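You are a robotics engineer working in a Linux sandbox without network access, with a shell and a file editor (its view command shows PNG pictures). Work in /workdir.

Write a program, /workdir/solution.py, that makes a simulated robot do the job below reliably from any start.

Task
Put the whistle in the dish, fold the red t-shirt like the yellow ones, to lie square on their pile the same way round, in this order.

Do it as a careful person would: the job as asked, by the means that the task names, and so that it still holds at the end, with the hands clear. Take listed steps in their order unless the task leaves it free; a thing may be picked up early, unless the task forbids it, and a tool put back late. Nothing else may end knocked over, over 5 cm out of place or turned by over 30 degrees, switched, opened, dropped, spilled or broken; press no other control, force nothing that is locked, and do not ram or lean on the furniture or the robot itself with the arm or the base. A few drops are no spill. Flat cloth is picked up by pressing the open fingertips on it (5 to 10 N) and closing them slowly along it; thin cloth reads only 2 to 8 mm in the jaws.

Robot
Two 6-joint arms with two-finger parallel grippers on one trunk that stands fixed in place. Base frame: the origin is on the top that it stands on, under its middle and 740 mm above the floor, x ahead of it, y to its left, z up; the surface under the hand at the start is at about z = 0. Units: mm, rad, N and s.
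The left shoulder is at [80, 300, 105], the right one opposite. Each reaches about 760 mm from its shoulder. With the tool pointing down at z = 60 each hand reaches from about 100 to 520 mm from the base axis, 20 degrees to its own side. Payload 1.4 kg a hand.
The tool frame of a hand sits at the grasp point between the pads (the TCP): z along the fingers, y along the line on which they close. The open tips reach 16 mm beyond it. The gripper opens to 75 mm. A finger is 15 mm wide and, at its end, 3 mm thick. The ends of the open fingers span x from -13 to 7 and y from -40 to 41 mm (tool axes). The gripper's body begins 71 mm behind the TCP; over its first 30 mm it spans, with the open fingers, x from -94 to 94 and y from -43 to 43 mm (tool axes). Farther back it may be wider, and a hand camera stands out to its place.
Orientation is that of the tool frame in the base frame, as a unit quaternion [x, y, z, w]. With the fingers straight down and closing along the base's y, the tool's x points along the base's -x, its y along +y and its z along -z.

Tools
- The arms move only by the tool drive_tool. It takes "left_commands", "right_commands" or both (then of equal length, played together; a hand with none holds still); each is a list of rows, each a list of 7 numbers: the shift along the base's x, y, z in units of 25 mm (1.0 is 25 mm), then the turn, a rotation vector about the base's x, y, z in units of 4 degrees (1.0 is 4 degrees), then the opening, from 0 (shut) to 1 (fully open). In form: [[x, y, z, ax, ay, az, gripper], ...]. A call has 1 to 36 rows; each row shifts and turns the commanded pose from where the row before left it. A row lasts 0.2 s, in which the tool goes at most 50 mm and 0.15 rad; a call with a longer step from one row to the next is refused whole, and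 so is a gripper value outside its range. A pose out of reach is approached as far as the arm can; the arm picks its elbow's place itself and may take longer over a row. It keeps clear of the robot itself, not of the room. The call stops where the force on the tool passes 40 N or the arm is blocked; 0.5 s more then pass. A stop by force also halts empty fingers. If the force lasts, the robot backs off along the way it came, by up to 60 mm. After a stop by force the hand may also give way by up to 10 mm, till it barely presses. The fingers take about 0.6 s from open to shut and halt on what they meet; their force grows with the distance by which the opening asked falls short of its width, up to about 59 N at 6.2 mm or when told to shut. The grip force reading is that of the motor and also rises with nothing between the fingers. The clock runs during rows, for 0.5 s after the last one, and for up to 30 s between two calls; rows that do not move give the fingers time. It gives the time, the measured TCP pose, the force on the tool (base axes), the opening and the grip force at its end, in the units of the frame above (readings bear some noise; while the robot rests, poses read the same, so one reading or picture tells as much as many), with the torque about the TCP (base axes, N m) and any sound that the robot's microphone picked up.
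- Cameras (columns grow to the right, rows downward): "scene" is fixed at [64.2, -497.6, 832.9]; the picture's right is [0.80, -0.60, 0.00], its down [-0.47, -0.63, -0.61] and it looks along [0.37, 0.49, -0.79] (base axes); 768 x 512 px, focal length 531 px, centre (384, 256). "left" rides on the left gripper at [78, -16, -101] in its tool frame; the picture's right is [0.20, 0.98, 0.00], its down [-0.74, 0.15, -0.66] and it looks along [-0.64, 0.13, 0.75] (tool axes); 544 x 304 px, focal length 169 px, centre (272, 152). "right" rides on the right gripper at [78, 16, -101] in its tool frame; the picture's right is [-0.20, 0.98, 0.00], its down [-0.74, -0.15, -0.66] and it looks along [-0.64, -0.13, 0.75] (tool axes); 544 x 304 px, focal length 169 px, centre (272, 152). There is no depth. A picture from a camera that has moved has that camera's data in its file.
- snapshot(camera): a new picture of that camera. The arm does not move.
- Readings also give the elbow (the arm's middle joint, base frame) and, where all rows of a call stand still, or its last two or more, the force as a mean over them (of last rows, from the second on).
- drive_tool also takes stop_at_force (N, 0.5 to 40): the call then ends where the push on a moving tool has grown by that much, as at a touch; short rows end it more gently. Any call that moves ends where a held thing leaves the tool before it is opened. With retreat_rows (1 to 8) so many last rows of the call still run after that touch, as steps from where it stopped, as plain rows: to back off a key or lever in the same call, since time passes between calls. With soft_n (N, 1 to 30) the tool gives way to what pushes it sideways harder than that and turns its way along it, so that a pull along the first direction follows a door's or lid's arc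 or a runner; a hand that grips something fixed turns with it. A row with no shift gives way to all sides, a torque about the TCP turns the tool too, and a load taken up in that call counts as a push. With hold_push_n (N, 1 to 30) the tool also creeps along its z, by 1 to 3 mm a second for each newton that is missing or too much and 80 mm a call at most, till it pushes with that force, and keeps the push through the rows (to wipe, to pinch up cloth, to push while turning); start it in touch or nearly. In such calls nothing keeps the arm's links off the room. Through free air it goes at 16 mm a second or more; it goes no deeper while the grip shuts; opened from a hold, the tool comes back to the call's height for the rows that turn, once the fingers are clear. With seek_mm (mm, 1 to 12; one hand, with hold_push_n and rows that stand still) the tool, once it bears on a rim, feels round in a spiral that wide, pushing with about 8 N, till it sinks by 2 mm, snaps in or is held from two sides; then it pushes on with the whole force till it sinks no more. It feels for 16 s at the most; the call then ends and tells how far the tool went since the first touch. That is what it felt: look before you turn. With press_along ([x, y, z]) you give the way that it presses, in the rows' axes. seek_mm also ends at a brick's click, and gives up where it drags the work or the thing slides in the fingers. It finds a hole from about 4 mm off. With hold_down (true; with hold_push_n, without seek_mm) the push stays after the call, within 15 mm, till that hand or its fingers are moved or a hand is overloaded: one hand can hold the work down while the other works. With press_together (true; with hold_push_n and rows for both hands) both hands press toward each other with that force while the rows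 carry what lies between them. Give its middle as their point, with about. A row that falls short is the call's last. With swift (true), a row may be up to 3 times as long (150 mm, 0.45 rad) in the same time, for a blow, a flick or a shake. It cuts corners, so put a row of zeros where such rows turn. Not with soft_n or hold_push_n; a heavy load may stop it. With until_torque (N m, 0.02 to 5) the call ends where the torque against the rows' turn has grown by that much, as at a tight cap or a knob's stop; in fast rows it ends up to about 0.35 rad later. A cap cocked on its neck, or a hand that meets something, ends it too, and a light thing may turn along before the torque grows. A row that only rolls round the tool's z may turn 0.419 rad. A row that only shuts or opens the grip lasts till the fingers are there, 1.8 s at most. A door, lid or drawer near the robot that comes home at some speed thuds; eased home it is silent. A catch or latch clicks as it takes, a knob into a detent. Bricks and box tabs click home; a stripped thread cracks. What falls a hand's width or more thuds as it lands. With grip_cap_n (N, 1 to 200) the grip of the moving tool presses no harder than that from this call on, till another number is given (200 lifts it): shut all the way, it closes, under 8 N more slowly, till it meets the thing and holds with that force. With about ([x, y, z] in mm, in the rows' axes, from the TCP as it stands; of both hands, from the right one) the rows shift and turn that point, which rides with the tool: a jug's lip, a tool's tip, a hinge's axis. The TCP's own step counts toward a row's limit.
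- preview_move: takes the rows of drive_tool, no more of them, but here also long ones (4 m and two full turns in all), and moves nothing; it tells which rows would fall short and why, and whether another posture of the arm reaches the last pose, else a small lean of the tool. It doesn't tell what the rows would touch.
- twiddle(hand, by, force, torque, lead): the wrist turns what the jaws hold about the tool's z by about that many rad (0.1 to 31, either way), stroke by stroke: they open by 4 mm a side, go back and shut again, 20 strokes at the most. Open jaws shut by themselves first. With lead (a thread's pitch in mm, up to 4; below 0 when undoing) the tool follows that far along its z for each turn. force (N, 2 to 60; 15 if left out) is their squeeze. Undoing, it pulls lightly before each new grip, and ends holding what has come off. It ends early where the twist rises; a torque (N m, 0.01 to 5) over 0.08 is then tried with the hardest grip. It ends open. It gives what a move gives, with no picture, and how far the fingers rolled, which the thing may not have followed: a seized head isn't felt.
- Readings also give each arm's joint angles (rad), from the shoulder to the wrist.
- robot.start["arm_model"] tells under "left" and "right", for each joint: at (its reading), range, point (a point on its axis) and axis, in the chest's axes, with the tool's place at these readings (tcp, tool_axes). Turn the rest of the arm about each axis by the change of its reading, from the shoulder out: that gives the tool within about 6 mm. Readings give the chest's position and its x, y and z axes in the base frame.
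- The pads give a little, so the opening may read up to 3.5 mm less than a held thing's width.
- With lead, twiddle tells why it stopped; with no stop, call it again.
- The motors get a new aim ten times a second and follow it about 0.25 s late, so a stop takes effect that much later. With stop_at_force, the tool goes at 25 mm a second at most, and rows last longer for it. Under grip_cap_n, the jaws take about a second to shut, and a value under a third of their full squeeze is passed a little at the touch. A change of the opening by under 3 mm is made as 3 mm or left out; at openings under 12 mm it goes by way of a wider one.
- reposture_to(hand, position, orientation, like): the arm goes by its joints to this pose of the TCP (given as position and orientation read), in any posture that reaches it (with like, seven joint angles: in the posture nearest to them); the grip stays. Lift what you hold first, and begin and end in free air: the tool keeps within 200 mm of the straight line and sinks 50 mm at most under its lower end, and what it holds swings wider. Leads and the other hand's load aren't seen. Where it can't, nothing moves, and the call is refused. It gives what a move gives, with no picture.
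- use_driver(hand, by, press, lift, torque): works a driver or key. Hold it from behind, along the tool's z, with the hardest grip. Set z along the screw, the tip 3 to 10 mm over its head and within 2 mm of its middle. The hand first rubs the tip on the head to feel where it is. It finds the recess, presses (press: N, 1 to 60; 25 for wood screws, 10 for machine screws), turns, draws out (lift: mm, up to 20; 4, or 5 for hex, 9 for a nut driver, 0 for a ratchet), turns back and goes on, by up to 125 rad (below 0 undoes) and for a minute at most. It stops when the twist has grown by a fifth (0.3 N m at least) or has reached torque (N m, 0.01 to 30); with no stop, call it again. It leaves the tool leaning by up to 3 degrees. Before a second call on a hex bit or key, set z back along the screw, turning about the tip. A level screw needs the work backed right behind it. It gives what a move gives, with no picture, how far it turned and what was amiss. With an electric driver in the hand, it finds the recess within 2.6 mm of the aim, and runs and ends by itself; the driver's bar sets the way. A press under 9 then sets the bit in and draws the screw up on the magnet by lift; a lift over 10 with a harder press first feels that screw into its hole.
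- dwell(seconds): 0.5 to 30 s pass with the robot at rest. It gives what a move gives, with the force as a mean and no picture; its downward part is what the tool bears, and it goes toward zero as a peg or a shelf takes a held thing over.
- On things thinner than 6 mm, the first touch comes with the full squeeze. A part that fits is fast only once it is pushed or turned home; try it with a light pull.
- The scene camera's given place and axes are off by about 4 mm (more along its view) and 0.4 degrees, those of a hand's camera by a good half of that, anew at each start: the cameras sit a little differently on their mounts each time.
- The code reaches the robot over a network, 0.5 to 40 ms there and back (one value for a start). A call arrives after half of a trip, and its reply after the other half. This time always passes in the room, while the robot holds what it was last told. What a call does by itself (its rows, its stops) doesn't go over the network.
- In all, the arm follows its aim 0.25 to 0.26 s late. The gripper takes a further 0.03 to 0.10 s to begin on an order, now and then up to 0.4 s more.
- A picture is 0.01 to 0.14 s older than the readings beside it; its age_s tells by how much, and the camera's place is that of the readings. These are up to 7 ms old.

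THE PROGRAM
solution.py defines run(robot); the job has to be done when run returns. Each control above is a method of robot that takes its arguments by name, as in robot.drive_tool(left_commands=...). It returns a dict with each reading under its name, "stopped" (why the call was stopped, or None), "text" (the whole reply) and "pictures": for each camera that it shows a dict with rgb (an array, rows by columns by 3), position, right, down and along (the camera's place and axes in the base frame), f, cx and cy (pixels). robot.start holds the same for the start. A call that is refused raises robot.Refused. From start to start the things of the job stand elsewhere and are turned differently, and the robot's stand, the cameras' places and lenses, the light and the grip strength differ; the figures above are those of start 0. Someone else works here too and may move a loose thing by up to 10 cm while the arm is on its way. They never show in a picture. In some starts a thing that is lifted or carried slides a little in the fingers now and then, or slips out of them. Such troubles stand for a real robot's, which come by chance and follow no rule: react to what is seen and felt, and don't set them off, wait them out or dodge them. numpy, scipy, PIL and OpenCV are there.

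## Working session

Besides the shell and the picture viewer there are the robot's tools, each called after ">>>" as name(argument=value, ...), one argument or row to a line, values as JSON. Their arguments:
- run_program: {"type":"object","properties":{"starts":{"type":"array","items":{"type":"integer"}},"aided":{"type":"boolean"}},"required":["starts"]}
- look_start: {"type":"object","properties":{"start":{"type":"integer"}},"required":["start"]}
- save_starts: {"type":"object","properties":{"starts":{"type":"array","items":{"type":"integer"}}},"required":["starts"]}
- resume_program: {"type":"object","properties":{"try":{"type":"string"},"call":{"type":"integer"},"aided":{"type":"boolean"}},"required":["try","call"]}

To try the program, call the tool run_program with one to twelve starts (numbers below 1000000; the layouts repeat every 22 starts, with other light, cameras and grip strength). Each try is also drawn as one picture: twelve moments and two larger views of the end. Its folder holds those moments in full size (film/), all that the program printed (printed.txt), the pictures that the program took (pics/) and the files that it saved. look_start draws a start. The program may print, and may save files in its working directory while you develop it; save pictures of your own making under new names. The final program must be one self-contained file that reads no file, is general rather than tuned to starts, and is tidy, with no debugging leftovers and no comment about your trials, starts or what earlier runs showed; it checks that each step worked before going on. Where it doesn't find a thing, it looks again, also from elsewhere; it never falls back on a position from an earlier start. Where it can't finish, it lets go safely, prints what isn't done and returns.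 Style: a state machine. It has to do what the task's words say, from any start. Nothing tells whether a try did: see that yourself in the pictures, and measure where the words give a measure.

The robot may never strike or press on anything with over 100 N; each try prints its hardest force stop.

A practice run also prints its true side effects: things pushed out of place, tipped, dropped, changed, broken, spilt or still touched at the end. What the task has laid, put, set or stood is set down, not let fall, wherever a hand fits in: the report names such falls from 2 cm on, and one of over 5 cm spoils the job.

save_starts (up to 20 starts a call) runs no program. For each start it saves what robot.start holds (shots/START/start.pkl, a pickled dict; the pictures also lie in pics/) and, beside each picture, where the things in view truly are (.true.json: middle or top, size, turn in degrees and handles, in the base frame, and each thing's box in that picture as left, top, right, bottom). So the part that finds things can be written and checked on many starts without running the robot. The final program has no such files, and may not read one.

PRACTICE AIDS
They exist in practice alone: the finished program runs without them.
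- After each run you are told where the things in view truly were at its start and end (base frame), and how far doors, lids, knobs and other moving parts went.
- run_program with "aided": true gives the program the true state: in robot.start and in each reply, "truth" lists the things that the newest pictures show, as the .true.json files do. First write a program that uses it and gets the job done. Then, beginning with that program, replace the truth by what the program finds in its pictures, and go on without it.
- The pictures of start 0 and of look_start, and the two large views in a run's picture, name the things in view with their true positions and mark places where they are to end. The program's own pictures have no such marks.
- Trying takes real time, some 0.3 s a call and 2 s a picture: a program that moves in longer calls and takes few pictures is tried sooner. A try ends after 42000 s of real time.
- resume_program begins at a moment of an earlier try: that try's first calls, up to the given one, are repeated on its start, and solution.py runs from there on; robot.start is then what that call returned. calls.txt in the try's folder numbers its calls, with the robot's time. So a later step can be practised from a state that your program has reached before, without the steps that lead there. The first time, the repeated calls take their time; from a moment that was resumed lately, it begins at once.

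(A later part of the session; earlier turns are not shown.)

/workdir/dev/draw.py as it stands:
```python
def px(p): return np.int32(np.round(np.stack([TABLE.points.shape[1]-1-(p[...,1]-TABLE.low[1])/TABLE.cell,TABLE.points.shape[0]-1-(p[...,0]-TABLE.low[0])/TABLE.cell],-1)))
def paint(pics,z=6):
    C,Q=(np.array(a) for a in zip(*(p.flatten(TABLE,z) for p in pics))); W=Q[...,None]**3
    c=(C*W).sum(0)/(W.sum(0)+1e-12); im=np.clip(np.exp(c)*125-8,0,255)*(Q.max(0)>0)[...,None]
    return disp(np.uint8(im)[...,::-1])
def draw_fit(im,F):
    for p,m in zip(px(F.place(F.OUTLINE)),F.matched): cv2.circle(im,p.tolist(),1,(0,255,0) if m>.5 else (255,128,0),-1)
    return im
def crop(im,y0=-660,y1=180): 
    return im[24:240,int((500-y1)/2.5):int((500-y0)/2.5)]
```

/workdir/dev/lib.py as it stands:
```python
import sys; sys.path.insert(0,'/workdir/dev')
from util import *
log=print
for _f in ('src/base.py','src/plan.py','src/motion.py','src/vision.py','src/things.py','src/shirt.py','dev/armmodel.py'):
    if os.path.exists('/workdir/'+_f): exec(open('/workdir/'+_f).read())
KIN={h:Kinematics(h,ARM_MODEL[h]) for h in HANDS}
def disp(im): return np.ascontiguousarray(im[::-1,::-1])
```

View /workdir/dev/m0.png

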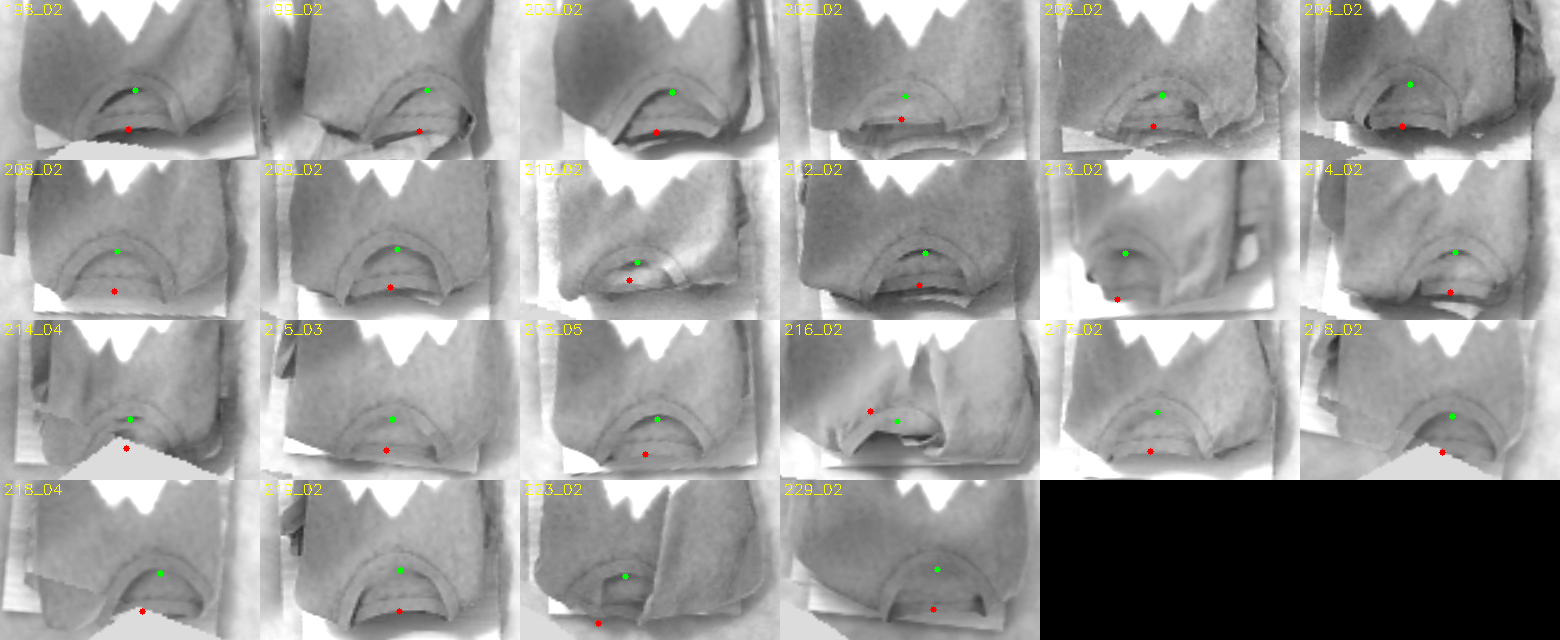

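```bash
cd /workdir && wc -l src/*.py && cat src/base.py src/job.py
```

```text
  140 src/base.py
  620 src/job.py
  168 src/motion.py
  215 src/plan.py
  195 src/shirt.py
   61 src/things.py
  221 src/vision.py
 1620 total
import contextlib
from collections import namedtuple

import cv2
import numpy as np
from scipy import ndimage, optimize
from scipy.spatial.transform import Rotation

HANDS = ("left", "right")
X, Y, UP = np.eye(3)
OPEN_MM, TIP_MM = 75.0, 16.0


def vec(*values):
    return np.array(values, float)


def at_height(point, z):
    return vec(point[0], point[1], z)


def norm(v):
    return np.linalg.norm(v, axis=-1)


def unit(v):
    return np.asarray(v, float) / max(norm(v), 1e-9)


def heading(angle):
    return np.stack([np.cos(angle), np.sin(angle), np.zeros_like(angle, float)], axis=-1)


def bearing(v):
    return np.arctan2(v[..., 1], v[..., 0])


def wrap(angle, period=2 * np.pi):
    return (angle + period / 2) % period - period / 2


def other(hand):
    return "left" if hand == "right" else "right"


def turn(rotvec):
    return Rotation.from_rotvec(rotvec).as_matrix()


def turn_between(r0, r1):
    return Rotation.from_matrix(r1 @ r0.T).as_rotvec()


def tool_frame(azimuth, lean=0.0):
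    """Fingers down, leaning toward the azimuth and closing across it."""
    angles = np.stack(np.broadcast_arrays(azimuth, np.pi - lean), axis=-1)
    return Rotation.from_euler("ZY", angles).as_matrix()


def gap(centres, radii, other_centres, other_radii):
    """Least distance between two sets of balls; leading axes are kept."""
    distances = norm(centres[..., :, None, :] - other_centres[..., None, :, :])
    return (distances - radii[:, None] - other_radii).min(axis=(-1, -2))


class Kinematics:
    """One arm: yaw, three parallel pitch joints, wrist swing and tool roll. Takes stacks of poses."""

    UPPER, FORE, WRIST, BEND = 264.0, 252.2, 74.0, 0.2402
    SHOULDER = (20.0, 105.0)
    TOOL = vec(44.0, 0.0, 166.3)
    # Balls that stand for the arm: on its base (height), on its links (link, along it, outward) and on the hand (tool frame).
    BASE_BALLS = {30: 45, 65: 45}
    LINK_BALLS = {(0, 0, 0): 50, (0, 53, 0): 45, (0, 106, 0): 42, (0, 158, 0): 42, (0, 211, 0): 44, (0, 264, 0): 52,
                  (1, 35, 45): 54, (1, 88, 41): 39, (1, 140, 26): 37, (1, 200, 12): 45, (1, 253, 0): 46,
                  (2, 52, 63): 34, (2, 80, 69): 33, (2, 71, 0): 40}
    HAND_BALLS = {(-44, 0, -128): 33, (-54, 5, -92): 38, (-76, 22, -70): 23, (-76, -22, -70): 23, (-18, 22, -70): 23,
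                  (-18, -22, -70): 23, (84, 18, -107): 20, (45, 11, -115): 14, (12, 6, -122): 14,
                  (-25, 0, -38): 28, (-3, 0, 0): 15}
    RADII = vec(*BASE_BALLS.values(), *LINK_BALLS.values(), *HAND_BALLS.values())

    def __init__(self, hand, model):
        self.sign = -1.0 if hand == "left" else 1.0
        self.base = at_height(model["point"][0], 0.0)
        limits = np.delete(np.array(model["range"]), 2, axis=0)
        limits[0] = np.sort(self.sign * limits[0])
        limits[2, 0] = self.BEND + 0.4
        limits[4] -= np.pi / 2
        self.low, self.high = limits.T

    def from_readings(self, angles):
        q = np.delete(np.array(angles, float), 2)
        q[4] -= np.pi / 2
        q[[0, 4, 5]] *= self.sign
        return q

    def links(self, q):
        """Shoulder, elbow, wrist, swing joint and TCP, and the tool's axes."""
        yaw, lift, elbow, wrist, swing, roll = np.moveaxis(q, -1, 0)
        out = heading(yaw)
        points = [self.base + self.SHOULDER[0] * out + self.SHOULDER[1] * UP]
        pitches = (lift, lift + elbow - self.BEND, lift + elbow + wrist)
        for length, pitch in zip((self.UPPER, self.FORE, self.WRIST), pitches):
            points.append(points[-1] + length * (np.sin(pitch)[..., None] * out + np.cos(pitch)[..., None] * UP))
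        axes = (turn(yaw[..., None] * UP)
                @ Rotation.from_euler("YXZ", np.stack([pitches[2], swing, roll], axis=-1)).as_matrix())
        return points + [points[-1] + axes @ self.TOOL], axes

    def forward(self, q):
        points, axes = self.links(q)
        return points[-1], axes

    def inverse(self, position, axes):
        """Joint angles for a pose, and their least margin to the limits (< 0: out of reach)."""
        swing = position - axes @ self.TOOL - self.base
        yaw = bearing(swing)
        out = np.einsum("...i,...ij->...j", heading(yaw), axes)
        side = np.einsum("...i,...ij->...j", heading(yaw + np.pi / 2), axes)
        pitch = wrap(np.arctan2(out[..., 2], axes[..., 2, 2]) - 0.75 * np.pi) + 0.75 * np.pi
        r = norm(swing[..., :2]) - self.SHOULDER[0] - self.WRIST * np.sin(pitch)
        z = swing[..., 2] - self.SHOULDER[1] - self.WRIST * np.cos(pitch)
        cosine = (r * r + z * z - self.UPPER ** 2 - self.FORE ** 2) / (2 * self.UPPER * self.FORE)
        elbow = np.arccos(np.clip(cosine, -1, 1))
        lift = np.arctan2(r, z) - np.arctan2(self.FORE * np.sin(elbow), self.UPPER + self.FORE * np.cos(elbow))
        q = np.stack([yaw, lift, elbow + self.BEND, pitch - lift - elbow - self.BEND,
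                      -np.arcsin(np.clip(side[..., 2], -1, 1)), np.arctan2(side[..., 0], side[..., 1])], axis=-1)
        margin = np.minimum(q - self.low, self.high - q).min(axis=-1) - np.maximum(cosine - 1, 0)
        return q, np.minimum(margin, norm(swing[..., :2]) / 300)

    def azimuth(self, position):
        return bearing(position - self.base)

    def balls(self, q):
        """Centres of balls of RADII that stand for the arm, from its base to the fingertips."""
        points, axes = self.links(q)
        ways = [(b - a) / norm(b - a)[..., None] for a, b in zip(points, points[1:4])]
        backs = [np.cross(way, heading(q[..., 0] + np.pi / 2)) for way in ways]
        return np.stack([0 * points[0] + self.base + z * UP for z in self.BASE_BALLS]
                        + [points[k] + along * ways[k] + out * backs[k] for k, along, out in self.LINK_BALLS]
                        + [points[-1] + axes @ vec(x, self.sign * y, z) for x, y, z in self.HAND_BALLS], axis=-2)


FOLD_U = 84.0

# A way to hang the shirt from two spots and lay it out again. length: between the hands, at most;
# drop: how far it hangs down; flap: what the left hand turns over at the end.
Lay = namedtuple("Lay", "name spots length drop flap", defaults=(0,))


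def pair(left, right):
    return {"left": left, "right": right}


def mirrored(point, origin, normal):
    return point - 2 * normal * ((point - origin) @ normal)


class Job:
    """The state machine. Each state is a method that returns the name of the next one."""

    def __init__(self, robot):
        self.robot = robot
        self.arms = Arms(robot)
        self.plan = self.arms.plan
        self.eyes = Eyes(self.arms)
        self.pile = self.dish = self.whistle = self.held = self.cloth = self.fit = self.choice = None
        self.front = 0.0
        self.history = []
        self.failures = 0
        self.whistle_done = self.shirt_done = False

    def run(self):
        state = "survey"
        for _ in range(MAX_STATES):
            log("STATE", state)
            try:
                state = getattr(self, state)()
            except (Stuck, self.robot.Refused) as trouble:
                log("TROUBLE", trouble, where())
                self.failures += 1
                state = self.recover()
            if state == "done" or self.failures > 10:
                break
        self.let_go()
        with contextlib.suppress(Stuck, self.robot.Refused):
            self.arms.travel({h: self.arms.parked(h) for h in HANDS})
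        if not self.whistle_done:
            print("Not done: the whistle is not in the dish.")
        if not self.shirt_done:
            print("Not done: the red t-shirt does not lie neatly folded on the pile.")

    def recover(self):
        if self.held and self.arms.width("left") > 10 and self.failures < 6:
            return "place_whistle"
        self.let_go()
        return "inspect" if self.whistle_done else "find_whistle" if self.pile else "survey"

    # ---- Looking

    def look(self, lookout=0):
        self.arms.travel({h: Pose(*self.arms.kin[h].forward(q), 0.0 if h == "left" and self.held else 0.3)
                          for h, q in LOOKOUTS[lookout].items()})
        pictures = []
        for camera in ("scene",) + HANDS:
            pictures.append(self.eyes.picture(camera))
            self.eyes.learn(pictures[-1])
        return pictures

    def look_at_pile(self):
        """Pictures from straight over two opposite corners of the pile, where its height does not shift its edges."""
        arms, pictures = self.arms, []
        for lookout, corner in zip(LOOKOUTS[1:3], self.pile.corners()[::2]):
            axes = arms.kin["left"].forward(lookout["left"])[1]
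            goal = pair(Pose(at_height(corner, 460) - axes @ LEFT_CAMERA, axes, 0.3), arms.parked("right"))
            arms.travel(*self.plan.track(goal, [goal]))
            pictures.append(self.eyes.picture("left"))
        return pictures

    def table(self):
        return TABLE.points[..., 0] < self.front - 12

    def free_table(self):
        """The table beside the pile, as far as the left hand reaches."""
        return self.table() & ~self.pile.holds(TABLE.points, 16) & (norm(TABLE.points - self.plan.kin["left"].base) < 700)

    def around(self, thing):
        return self.free_table() & (norm(TABLE.points - thing.centre) < 190)

    def search(self, find, area, pictures):
        """Find a thing, with more pictures from other places where need be."""
        thing = find(pictures, area) or find(pictures[1:], area)
        for lookout in (3, 2, 0):
            if thing is None:
                more = self.look(lookout)
                pictures = pictures + more
                thing = find(pictures, area) or find(more, area) or find(more[1:], area)
        if thing is None:
            raise Stuck("a thing is not in sight")
        return thing

    def keep_off(self):
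        self.plan.blocks = [self.pile._replace(half=self.pile.half + 12, top=PILE_TOP + 5), self.dish]

    def left_limit(self):
        """How far to the left the shirt may be spread."""
        return min(self.pile.corners()[:, 1].min() - 45, self.dish.corners()[:, 1].min() - 25, 60)

    def survey(self):
        self.eyes.learn(self.eyes.picture("scene"))
        pictures = self.look(0) + self.look(1)
        self.front = front_edge(pictures)
        self.pile = self.search(find_pile, self.table(), pictures)
        log("pile", self.pile, "front", self.front, variant(self))
        return "find_whistle"

    # ---- Moving

    def reading(self, hand, point):
        """What the hand's position reads when it truly is at this point."""
        return point - self.eyes.error(hand, point)

    def stop(self, points, azimuths, leans=None, room=0):
        """Poses with the shut fingertips at these points."""
        tips = {h: self.plan.within_reach(h, self.reading(h, p), room) for h, p in points.items()}
        return {h: Pose.from_tip(p, self.plan.easy(h, p, azimuths[h], (leans or {}).get(h, 0)), 0.0) for h, p in tips.items()}

    def rehearse(self, poses):
        """Hover over poses that the hands are to reach later, to see how far off their readings are there."""
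        self.arms.hover({h: p._replace(grip=0.3) for h, p in poses.items()}, 45)
        for hand in poses:
            picture = self.eyes.picture(hand)
            log("  rehearse", hand, picture.trust, self.eyes.error(hand, self.arms.pose(hand).position))

    def lower(self, hands):
        """Bring what these hands hold down to the table, clear of the pile and the dish."""
        start = {h: self.arms.aim[h] for h in hands}
        points = {h: at_height(self.whistle.centre, 6) if self.held else at_height(p.tip, 25) for h, p in start.items()}
        if not self.held:
            shift = Y * max(max(p[1] for p in points.values()) - self.left_limit() + 60, 0)
            points = {h: p - shift for h, p in points.items()}
        azimuths = {h: self.arms.joints(h)[0] - self.arms.joints(h)[5] for h in hands}
        above = {h: at_height(p, max(start[h].tip[2] * 0.8, 100)) for h, p in points.items()}
        self.arms.move(*self.plan.track(start, [self.stop(above, azimuths), self.stop(points, azimuths)]), by_joints=True)

    def height(self, hand):
        """How far the fingertips are over the table or the pile."""
        tip = self.arms.aim[hand].tip
        return tip[2] - (PILE_TOP if self.pile and self.pile.holds(tip, 20) else 0)

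    def let_go(self):
        """Lower what the hands may hold, open them and lift them clear."""
        arms = self.arms
        for hands in (HANDS, ["right"], ["left"]):
            arms.settle(hands)
            holding = [h for h in hands if arms.grip[h] == 0 and arms.width(h) > 1 and self.height(h) > 75]
            with contextlib.suppress(Stuck, self.robot.Refused):
                if holding:
                    self.lower(holding)
            busy = [h for h in hands if arms.grip[h] == 0 or self.height(h) < 65]
            with contextlib.suppress(Stuck, self.robot.Refused):
                if busy:
                    arms.release(busy, 0.45)
        self.held = None

    # ---- The whistle

    def astride(self, point, thing):
        return self.plan.astride("left", point, thing.yaw, self.arms.pose("left").axes, self.held and self.held.axes)

    def close_look(self, find, thing, grip, distance):
        """Hover by a thing with the left hand until its camera shows the thing where it was expected."""
        for _ in range(4):
            point = self.reading("left", thing.centre) + 24 * UP
            axes = self.astride(point, thing)
            self.arms.hover({"left": Pose(point - axes @ vec(18, 0, distance), axes, grip)}, 0, 50)
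            area, pictures = self.around(thing), [self.eyes.picture("left")]
            found = find(pictures, area) or find(pictures + [self.eyes.picture("scene")], area)
            log("close", thing, found)
            if found and norm(found.centre - thing.centre) < 25 and abs(wrap(found.yaw - thing.yaw, np.pi)) < 0.35:
                return found
            before, thing = thing, found or self.search(find, self.free_table(), self.look(1))
            if not found and norm(thing.centre - before.centre) < 12:
                return thing
        raise Stuck("a thing does not stay put")

    def touch_down(self, thing, z, grip):
        """Lower the left hand over a thing to this height, and on until it touches."""
        arms = self.arms
        point = thing.centre - self.eyes.error("left", arms.pose("left").position) + z * UP
        pose = Pose(point, self.astride(point, thing), grip)
        arms.hover({"left": pose}, 42, 50)
        arms.move({"left": pose._replace(position=point + 24 * UP)}, pace=(10, 0.14))
        arms.arrive({"left": arms.aim["left"]})
        arms.move({"left": arms.aim["left"]._replace(position=arms.aim["left"].position - 19 * UP)}, pace=(10, 0.14))
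        arms.play([{"left": arms.aim["left"]}] * 7, hold_push_n=3, press_along=[0, 0, -1])
< truncated lines 345-522 >
...e(h).tip for h in HANDS)
        return norm(left + self.eyes.error("left", left) - right - self.eyes.error("right", right))

    def stretch(self, length):
        """Part the hands until the cloth is taut or this long. Returns how far apart they can be."""
        arms = self.arms
        while (before := self.span()) < length - 8:
            step = min((length - before) / 2, 13)
            arms.move({h: arms.aim[h]._replace(position=arms.aim[h].position + sign * step * Y)
                       for h, sign in pair(1, -1).items()})
            pull = (arms.read("right", "force") - arms.read("left", "force"))[1] / 2
            if pull > 8 or self.span() - before < 2 or (pull > 2.4 and self.span() - before < 1.5 * step):
                return self.span() - 8
        return min(self.span(), length)

    def lay(self):
        """Hang the shirt from two points and draw it toward the robot while it comes down."""
        arms, lay = self.arms, self.choice
        grasps, stops, azimuths, _ = self.plan_lift(lay)
        self.grasp(grasps)
        self.lift(stops, (70, 0.25))
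        length = lay.length if lay.flap else self.stretch(lay.length)
        ends = self.lay_ends(lay, length)
        tops = self.lay_tops(lay, ends, ends["right"][0] + lay.drop + 84)
        x = min(self.front + 44, *(self.plan.within_reach(h, p)[0] for h, p in tops.items()))
        tops = self.lay_tops(lay, ends, x)
        log("lay", length, ends, tops)
        stops = [self.stop({h: p + (tops[h] - p) * s for h, p in ends.items()}, azimuths) for s in (1, 0.75, 0.5, 0.25, 0)]
        if lay.flap:
            stops += [self.stop({**ends, "left": ends["left"] + lay.flap * vec(ahead, 0, up)}, azimuths, {"left": 0.8 * ahead * Y})
                      for ahead, up in ((0.4, 0.12), (0.8, -0.05), (1, -0.3))]
        stops = self.plan.track(arms.aim, stops)
        rows = arms.path(stops[0], pace=(48, 0.2), by_joints=True)
        rows += rows[-1:] * 4
        arms.play(rows + arms.through(stops[1:], rows[-1], pace=(55, 0.22), by_joints=True))
        arms.check_hold(HANDS)
        arms.release(HANDS, brushes={"left": X} if lay.flap else {})
        return self.did(lay.name)

    def drag_spots(self):
        """Where one hand may take the shirt, the best first: a loose end, else anywhere inside its outline."""
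        cloth = self.cloth
        beside = self.table() & ~self.pile.holds(TABLE.points, 55) & ~self.dish.holds(TABLE.points, 35)
        if self.failures < 2:
            if not self.history:
                tip = cloth.extreme(Y)
            else:
                tip = cloth.ends()[0] if self.history[-1] == "drag" else cloth.extreme(X)
            if TABLE.sample(beside, tip[None]):
                yield self.spot(tip, play=1.0)
        for area, z, angle in ((beside, 0, 2.0 * len(self.history)),
                               (self.pile.holds(TABLE.points, -30), PILE_TOP, self.pile.yaw + np.pi)):
            depth = np.minimum(cloth.depth, self.front - 35 - TABLE.points[..., 0]) * area
            inner = TABLE.points[depth > np.clip(depth.max() - 5, 15, 28)]
            for k in range(4 if len(inner) else 0):
                way = heading(angle + 2.0 * (self.failures + k))
                yield Spot.pinch(at_height(inner[(inner @ way).argmax()], z))

    def plan_drag(self):
        top = vec(335, self.left_limit() - 90, 555)
        end = top - vec(5, 520, 531)
        for spot in self.drag_spots():
            up = [at_height(spot.point * (1 - s) + top * s, z + spot.point[2] * (1 - s))
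                  for s, z in ((0, 65), (0.1, 205), (0.4, 390), (1, top[2]))]
            try:
                grasps, cost = self.plan_grasps({"right": spot}, {"right": top})
                if cost < 3.5:
                    return grasps, self.plan.track({"right": grasps["right"].pose}, [
                        self.stop({"right": p}, {"right": grasps["right"].azimuth})
                        for p in up + [top + (end - top) * s for s in (0.25, 0.5, 0.75, 1)]])
            except Stuck:
                continue
        raise Stuck("the shirt is out of reach")

    def drag_out(self):
        """Lift the shirt by one point and lay it out in a line, so that a far corner comes to its end."""
        grasps, stops = self.plan_drag()
        self.grasp(grasps, 100)
        self.lift(stops[:4], (90, 0.28))
        self.arms.move(*stops[4:], pace=(65, 0.25), by_joints=True)
        self.arms.check_hold(["right"])
        self.arms.release(["right"], 0.45)
        return self.did("drag")

    # ---- Folding

    def first_fold(self):
        """A point of the folded edge, the direction across the shirt, and how far in the collar's middle and the hem's corner lie."""
        fit = self.fit
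        near = [self.cloth.extreme(-fit.rotation[:, 0], fit.place(vec(-FOLD_U, y, 0)), 60) for y in (-340, -50)]
        across = np.cross(unit(near[1] - near[0]), UP)
        return near[0], across, *((fit.place(np.array([(0, -412, 0), (150, 0, 0)])) - near[0]) @ across)

    def half_folded(self):
        if self.fit.shape is not SIDEWAYS or self.cloth.face_up:
            return False
        collar, hem = self.first_fold()[2:]
        log("first fold: collar", collar, "hem", hem, self.cloth.area)
        return self.fit.score > 0.68 and abs(collar - FOLD_U) < 22 and abs(hem - 146 - FOLD_U) < 32

    def squared(self, length, tolerance, widest):
        """Whether the shirt is a tidy rectangle of this length and of the pile's width."""
        box = self.cloth.box(np.pi / 2)
        log("squared", box, self.cloth.excess(box), self.cloth.cover(box))
        return (abs(2 * box.half[0] - length) < tolerance and 152 < 2 * box.half[1] < widest
                and self.cloth.excess(box).max() < 24 and self.cloth.cover(box) > 0.9)

    def dragged(self, drag):
        """How far the shirt's trailing end has truly come in a drag by about so much."""
        view, way = View([self.eyes.picture("scene")], 6), unit(drag)
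        tail = (np.abs(self.cloth.depth) < 25) & ((TABLE.points - self.cloth.extreme(-way)) @ way < 70)
        misses = Grid((-35, -45), (36, 46), 2.5).points.reshape(-1, 3)
        seen = TABLE.sample(view.seen * np.where(view.red, 1, -1), TABLE.points[tail] + drag + misses[:, None])
        agreement = (seen * np.where(self.cloth.mask[tail], 1, -1)).sum(axis=1) / (np.abs(seen).sum(axis=1) + 200)
        log("dragged", drag, misses[(agreement - norm(misses) / 800).argmax()], agreement.max(), np.abs(seen).mean())
        return drag + misses[(agreement - norm(misses) / 800).argmax()] * (np.abs(seen).mean() > 0.25)

    def turn_over(self, spots, goals, drag=0 * X):
        """Carry two spots of an edge in an arc to their goals, like the page of a book; drag the shirt first."""
        onward = unit(sum(goals[h] - s.point for h, s in spots.items()) * vec(1, 1, 0))
        spans = {h: (goals[h] - s.point) @ onward for h, s in spots.items()}

        def stop(grasps, angle, shift):
            share = np.interp(angle, (0.6, 2.6), (0, 1))
            return self.stop({h: goals[h] + shift - span * onward * (1 + np.cos(angle)) / 2
                              + min(0.45 * span, 150) * np.sin(angle) * UP for h, span in spans.items()},
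                             {h: g.azimuth + share * flip_roll(g.bearing, onward) for h, g in grasps.items()},
                             dict.fromkeys(HANDS, 0.85 * share * np.cross(UP, onward)))

        def route(grasps, moved):
            pull, steps = drag + 16 * unit(drag), int(np.ceil(norm(drag) / 45))
            places = [(0.6, min(k / steps, 1) * pull) for k in range(steps + 2)] if steps else [(0.6, drag)]
            places += [(0.6 + (np.pi - 0.6) * s, pull + (moved - pull) * s) for s in np.linspace(0, 1, 9)[1:]]
            return self.plan.track({h: g.pose for h, g in grasps.items()}, [stop(grasps, *place) for place in places])

        later = ({h: p + drag for h, p in goals.items()}, 0.0, onward)
        self.rehearse(route(self.plan_grasps(spots, *later)[0], drag)[-1])
        grasps, cost = self.plan_grasps(spots, *later)
        self.grasp(grasps)
        stops = route(grasps, drag)
        log("turn", [s.point.round() for s in spots.values()], goals, drag, cost, self.plan.risk(stops))
        poses([{h: g.pose for h, g in grasps.items()}] + stops)
        self.lift(stops[:-8] if drag.any() else stops, (35, 0.2))
        if drag.any():
            stops = route(grasps, self.dragged(drag))
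            peek(self)
            self.arms.move(*stops[-8:], pace=(35, 0.2), by_joints=True)
            self.arms.check_hold(HANDS)
        self.arms.arrive(stops[-1])
        peek(self)
        self.arms.release(HANDS, brushes=dict.fromkeys(HANDS, onward))

    def fold_second_side(self):
        """Turn the far side over, a little farther at the hem than at the sleeve, which keeps it shut later on."""
        edge, across, collar, hem = self.first_fold()
        spots = pair(self.hem_corner(), self.spot(self.cloth.nearest_edge(self.fit.place(vec(236, -291, 0))),
                                                  self.fit.rotation @ heading(np.pi + 0.3), 23, play=0.3, tilt=0.3))
        widths = pair(np.clip(hem - 72, 152, 162), np.clip(2 * collar - 2, 166, 171))
        left, right = (s.point + (widths[h] - (s.point - edge) @ across) * across for h, s in spots.items())
        self.turn_over(spots, {h: mirrored(s.point, left, np.cross(unit(left - right), UP)) + 15 * UP for h, s in spots.items()})
        return self.did("second side")

    def fold_in_half(self):
        """Draw the strip by its hem to where both hands have room, and lay the hem on the shoulders."""
        box = self.cloth.box(np.pi / 2)
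        along, sides = heading(box.yaw), pair(heading(box.yaw - np.pi / 2), heading(box.yaw + np.pi / 2))
        depth = 26 + 3 * self.failures
        spots = {h: Spot(self.cloth.inside_corner(along, side, depth, 22), box.yaw + np.pi + 0.1, 0.25, depth + 21.0, (0.17, 0.08, 0))
                 for h, side in sides.items()}
        half = norm(spots["left"].point - spots["right"].point) / 2 + SPREAD
        middle = box.centre - (box.half[0] - depth - 28) * along + 9 * sides["left"] + 20 * UP
        goals = {h: middle + half * side for h, side in sides.items()}
        distance = max(min(self.pile.corners()[:, 1].min() - 52, 24) - box.centre[1], 0)
        ahead = np.clip(290 - box.centre[0] - distance * along[0], 0, 0.14 * distance)
        self.turn_over(spots, goals, distance * along + ahead * X)
        return self.did("half")

    def stack(self):
        """Lift the folded shirt by its fold, set its collar on that of the pile and lay it down from there."""
        arms, box = self.arms, self.cloth.box(np.pi / 2)
        pile = self.pile = self.search(find_pile, self.table(), keep(self, self.look_at_pile()))
        along, side, out = heading(box.yaw), heading(box.yaw - np.pi / 2), heading(pile.yaw)
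        spots = {h: Spot(self.cloth.rim(box.centre + sign * HALF * side, along) + DEPTH * heading(box.yaw + np.pi + SKEW),
                         box.yaw + np.pi + SKEW, 0.15, DEPTH + 22.0, (0.28, 0.2), -0.25 * sign * side)
                 for h, sign in pair(1, -1).items()}
        start = (spots["left"].point + spots["right"].point) / 2
        offsets = {h: PART * (s.point - start) for h, s in spots.items()}
        collar, swing = box.local(self.cloth.collar(box)), wrap(pile.yaw + np.pi - box.yaw)
        edge = pile.centre - FOLDED_HALF[0] * out + 0.3 * collar[1] * np.cross(UP, out) + pile.top * UP
        hang = box.local(start)[0] - collar[0]

        def frame(swung, flipped):
            return turn(swing * swung * UP) @ turn(np.pi * flipped * side)

        def upright(z):
            """The place at this height over the pile that is nearest to its rear edge and within the left hand's reach."""
            place = edge - 12 * np.cross(UP, out) + z * UP
            tip = self.reading("left", place + frame(1, 0.5) @ offsets["left"])
            return place + out * ((self.plan.within_reach("left", tip - 8 * out, RING) - tip) @ out - 4)

        top, over, touch = start - 0.6 * hang * along + (hang + 90) * UP, upright(hang + 55), upright(hang - 12)
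        end = edge + (100 + hang / 2) * out + 23 * UP
        carry = [(start + (top - start) * vec(s * s, s * s, s), 0, s / 2) for s in (0.2, 0.45, 0.7, 1)]
        carry += [(top + (over - top) * s, min(1.25 * s, 1), 0.5) for s in (0.2, 0.4, 0.6, 0.8, 1)]
        down = [(touch + (end - touch) * vec(s, s, s ** 1.25), 1, 0.5 + s / 2) for s in np.linspace(0, 1, 7)]

        def stop(grasps, centre, swung, flipped):
            ridges = {h: heading(g.bearing + np.pi / 2) for h, g in grasps.items()}
            return (self.stop({h: centre + frame(swung, flipped) @ offset for h, offset in offsets.items()},
                              {h: g.azimuth + swing * swung + flip_roll(g.bearing, -along) * flipped for h, g in grasps.items()},
                              dict.fromkeys(HANDS, 1.4 * np.cross(UP, out) * max(flipped - 0.5, 0)), RING),
                    {h: (ridges[h] @ g.pose.axes, frame(swung, flipped) @ ridges[h]) for h, g in grasps.items()})

        def route(grasps):
            return self.plan.track({h: g.pose for h, g in grasps.items()}, *zip(*(stop(grasps, *p) for p in carry + down)))

        later = ({h: end + frame(1, 1) @ offset for h, offset in offsets.items()}, swing, -along)
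        self.rehearse(route(self.plan_grasps(spots, *later)[0])[-1])
        grasps, cost = self.plan_grasps(spots, *later)
        self.grasp(grasps)
        stops = route(grasps)
        log("stack", [s.point.round() for s in spots.values()], hang, pile, end, cost, self.plan.risk(stops))
        poses([{h: g.pose for h, g in grasps.items()}] + stops)
        log("off hinge", [[round(np.degrees(np.arccos(np.clip(st[h].axes @ hs[h][0] @ hs[h][1], -1, 1)))) for h in HANDS] for st, (w, hs) in zip(stops, (stop(grasps, *p) for p in carry + down))])
        peek(self)
        self.lift(stops[:len(carry)], (35, 0.2))
        arms.arrive(stops[len(carry) - 1])
        peek(self)
        arms.play(arms.through(stops[len(carry):], pace=(28, 0.2), by_joints=True), slack=80)
        arms.check_hold(HANDS)
        arms.arrive(stops[-1])
        peek(self)
        arms.release(HANDS, brushes=dict.fromkeys(HANDS, out))
        self.did("stack")
        return "check_pile"

    def check_pile(self):
        """A shirt that does not lie neatly on the pile is taken off and folded anew."""
        pictures = keep(self, self.look_at_pile())
        self.cloth = Cloth(View(pictures, PILE_TOP + 10, 40))
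        self.shirt_done = self.cloth.flaw(self.pile) < 1
        log("ON PILE", self.cloth.box(self.pile.yaw), self.pile, self.cloth.flaw(self.pile))
        dump(self, pictures, PILE_TOP + 10, 40)
        return "find_whistle" if self.shirt_done else "inspect"


def run(robot):
    Job(Traced(robot)).run()
```

```bash
cd /workdir && cat dev/trace.py dev/mk.sh dev/coll.py dev/ed.py
```

```text
# ---- development only: logs every call and saves the readings with each picture
import time as _time, builtins as _b, json as _json, pickle as _pickle
_LOG=[]
def log(*a):
    if not _LOG: _LOG.append(open('log.txt','w'))
    _b.print(*map(_fmt,a),file=_LOG[0],flush=True)
def _fmt(v):
    if isinstance(v,Block): return f"<{v.centre[0]:.0f},{v.centre[1]:.0f} {np.degrees(v.yaw):.0f}d {2*v.half[0]:.0f}x{2*v.half[1]:.0f}>"
    if isinstance(v,dict): return '{'+' '.join(f'{k}:{_fmt(x)}' for k,x in v.items())+'}'
    if isinstance(v,(list,tuple,np.ndarray)): return '['+','.join(_fmt(x) for x in v)+']'
    if isinstance(v,(float,np.floating)): return f'{v:.0f}' if abs(v)>=20 or np.isinf(v) or v==round(v) else f'{v:.2f}'
    return str(v)
class Traced:
    def __init__(self,robot):
        self.r=robot; self.start=dict(robot.start); self.Refused=robot.Refused; self.w0=_time.time(); self.n=0; self.shots=0
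        if 'left_position' not in self.start: self.start.update(robot.dwell(seconds=0.5))
        self.start.setdefault('arm_model',ARM_MODEL); self.last=self.start; self.truth=self.start.get('truth')
    def __getattr__(self,name):
        def call(**k):
            r=getattr(self.r,name)(**k); self.n+=1
            if r.get('truth'): self.truth=r['truth']
            if name=='preview_move':
                if 'short' in r['text']: log('   preview:',r['text'].replace('\n',' / ')[:200])
            elif name=='snapshot':
                self.shots+=1
                _json.dump({k_:v for k_,v in self.last.items() if k_ not in ('pictures','text','arm_model','truth')}|{'truth':self.truth,'camera':k['camera']},open(f'state_{self.shots:03d}.json','w'))
                s=self.shirt()
                log(f"[{self.n}] snap {self.shots} {k['camera']}",{a:s[a] for a in ('own_corners','neck','lies_open','top_z') if a in s} if s and k['camera']=='scene' else '')
            else:
                self.last=r; hs=[h for h in HANDS if h+'_commands' in k] or HANDS
                extra=[l[:160] for l in r['text'].split('\n') if not l.startswith(('left_','right_','time','chest')) and 'joints allow' not in l]
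                log(f"[{self.n}] w{_time.time()-self.w0:.0f} t{r['time']}",*[f"| {h[0]} {np.round(r[h+'_position']).astype(int).tolist()} F{np.round(r[h+'_force']).astype(int).tolist()} w{r[h+'_gripper_width']} g{r[h+'_grip_force']:.0f}" for h in hs],r['stopped'] or '',*extra)
            return r
        return call
    def shirt(self):
        for t in self.truth or []:
            if t['name']=='red t-shirt': return t
MAX_STATES=250; MAX_ACTIONS=70; LAST_RETRY=48; LATE=6500; HALF=56; SKEW=0.17; SPREAD=3; RING=6; DEPTH=32; PART=1.03
def variant(job):
    global HALF
    HALF=60
    return f'VARIANT HALF={HALF}'
def peek(job):
    log('PEEK',job.robot.shots+1)
    n=job.robot.shots+1; P={c:job.robot.snapshot(camera=c)['pictures'][c] for c in ('scene',)+HANDS}
    for p in P.values(): p['rgb']=cv2.imencode('.jpg',np.uint8(p['rgb']),[1,97])[1]
    _pickle.dump(dict(pics=P,pile=tuple(job.pile),neutral=job.eyes.neutral,readings={k:v for k,v in job.arms.readings.items() if k.startswith(HANDS)}),open(f'peek_{n:03d}.pkl','wb'))
def late(job,stacked): return _time.time()-job.robot.w0>LATE-2000*stacked
def keep(job,pictures):
    job.kept=getattr(job,'kept',0)+1
    _pickle.dump(dict(pics=[{**vars(p),'rgb':np.uint8(p.rgb)} for p in pictures],truth=job.robot.truth,pile=tuple(job.pile),history=list(job.history)),open(f'over_{job.kept:02d}.pkl','wb'))
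    return pictures
def dump(job,pictures,z=6,choosy=3):
    C,Q=(np.array(a) for a in zip(*(p.flatten(TABLE,z) for p in pictures))); W=(Q/(Q.max(0)+1e-9))[...,None]**choosy
    c=(C*W).sum(0)/(W.sum(0)+1e-12); im=np.uint8(np.clip(np.exp(c)*125-8,0,255)*(Q.max(0)>0)[...,None])
    job.dumps=getattr(job,'dumps',0)+1; f=job.fit; s=job.robot.shirt()
    _pickle.dump(dict(im=im,colours=np.float16(c),quality=np.float16(Q.max(0)),history=list(job.history),failures=job.failures,truth=job.robot.truth,call=job.robot.n,
        outline=f.place(f.shape.outline),matched=f.matched,score=f.score,shape=f.shape.name,pile=tuple(job.pile),dish=tuple(job.dish),front=job.front,errors=job.eyes.errors,grain=np.float16(job.eyes.grain),weight=job.eyes.weight>0),open(f'look_{job.dumps:02d}.pkl','wb'))
    log('LOOK',job.dumps,'call',job.robot.n,job.history[-1:],f'{f.shape.name} {f.score:.2f} area {job.cloth.area:.0f} print {job.cloth.print.sum()*6.25:.0f} hidden {job.cloth.hidden:.2f} trust',[p.trust for p in pictures])

def poses(stops):
    for st in stops: log('     ',*[f"{h[0]} {_fmt(p.tip.round())} z{_fmt(p.axes[:,2].round(1))} y{_fmt(p.axes[:,1].round(1))}" for h,p in st.items()])
def where():
    import traceback,sys
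    tb=sys.exc_info()[2]; names=[f.name for f in traceback.extract_tb(tb)][2:]
    while tb.tb_next: tb=tb.tb_next
    v=tb.tb_frame.f_locals
    return '@'+'>'.join(n for n in names if n[0]!='<')+(f" {v['hand']} {_fmt(np.reshape(v['positions'],(-1,3))[0])} {_fmt(v['axes'][0].T.round(1))}" if 'positions' in v else '')
#!/bin/bash
cd /workdir; cat src/base.py src/plan.py src/motion.py src/vision.py src/things.py src/shirt.py src/job.py dev/armmodel.py dev/trace.py "$@" > solution.py
exec(open('/workdir/dev/lib.py').read()); exec(open('/workdir/dev/draw.py').read())
def pic(v):
    p=Picture.__new__(Picture); p.__dict__.update(v); p.rgb=np.float32(p.rgb); return p
ims=[]
for d in [d for r in sys.argv[1].split(',') for d in sorted(glob.glob(f'/workdir/runs/{r}_start*'))]:
    Y0=[t for fn in sorted(glob.glob(d+'/state_*.json'))[:12] for t in json.load(open(fn))['truth'] or [] if 'yellow' in t['name'] and t['centre'][2]>30]
    for f in sorted(glob.glob(d+'/over_*.pkl')):
        D=pickle.load(open(f,'rb'))
        if D['history'][-1]!='stack': continue
        P=[pic(v) for v in D['pics']]; pile=Block(*D['pile']); V=View(P,60,40); c=Cloth(V); box=c.box(pile.yaw)
        s=[t for t in D['truth'] if t['name']=='red t-shirt'][0]; N=box.local(np.array(s['neck'])-Y0[0]['centre']+pile.centre)
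        L=np.float32(V.light); dark=(cv2.morphologyEx(L,cv2.MORPH_BLACKHAT,TABLE.disc(6)))*(c.depth>6)*~TABLE.grown(c.print,10); dark=np.minimum(dark,0.2)
        a=np.linspace(-1.1,1.1,21); best=[]
        xs,ys=np.meshgrid(np.arange(10,70,2.5)-box.half[0],np.arange(-50,51,2.5),indexing='ij'); tops=np.stack([xs,ys,0*xs],-1)
        ring=lambda r,dx:TABLE.sample(dark,box.centre+(tops[:,:,None]+r*heading(a)+(dx-r)*X)@turn(-box.yaw*UP),1).mean(-1)
        sc=ring(40,0)+np.max([ring(40+k,k) for k in (12,15,18)],axis=0); i=np.unravel_index(sc.argmax(),sc.shape)
        print(d[-12:],f[-6:-4],'N',N[:2].round(),'ring',tops[i][:2].round(),'%.2f'%sc.max(),'print',box.local(TABLE.points[c.print]).mean(0)[1].round())
        g=Grid((-140,-130),(20,130),1); g.points=box.centre+g.points@turn(-box.yaw*UP); im=np.uint8(np.clip(np.exp(TABLE.sample(L,g.points,1))*220,0,255))[::-1,::-1]; im=cv2.cvtColor(im,cv2.COLOR_GRAY2BGR)
        cv2.circle(im,(int(130-tops[i][1]),int(20-tops[i][0])),3,(0,255,0),-1); cv2.circle(im,(int(130-N[1]),int(20-N[0])),3,(0,0,255),-1); cv2.putText(im,d[-3:]+f[-7:-4],(3,14),0,.5,(0,255,255),1); ims.append(im)
montage(ims,6,'/workdir/dev/m0.png')
def edit(p,*pairs):
    s=open(p).read()
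    for a,b in pairs:
        assert s.count(a)==1,(p,a,s.count(a)); s=s.replace(a,b)
    open(p,'w').write(s)
def between(p,a,b,new):
    s=open(p).read(); i=s.index(a); j=s.index(b,i) if b else len(s); open(p,'w').write(s[:i]+new+s[j:])
```

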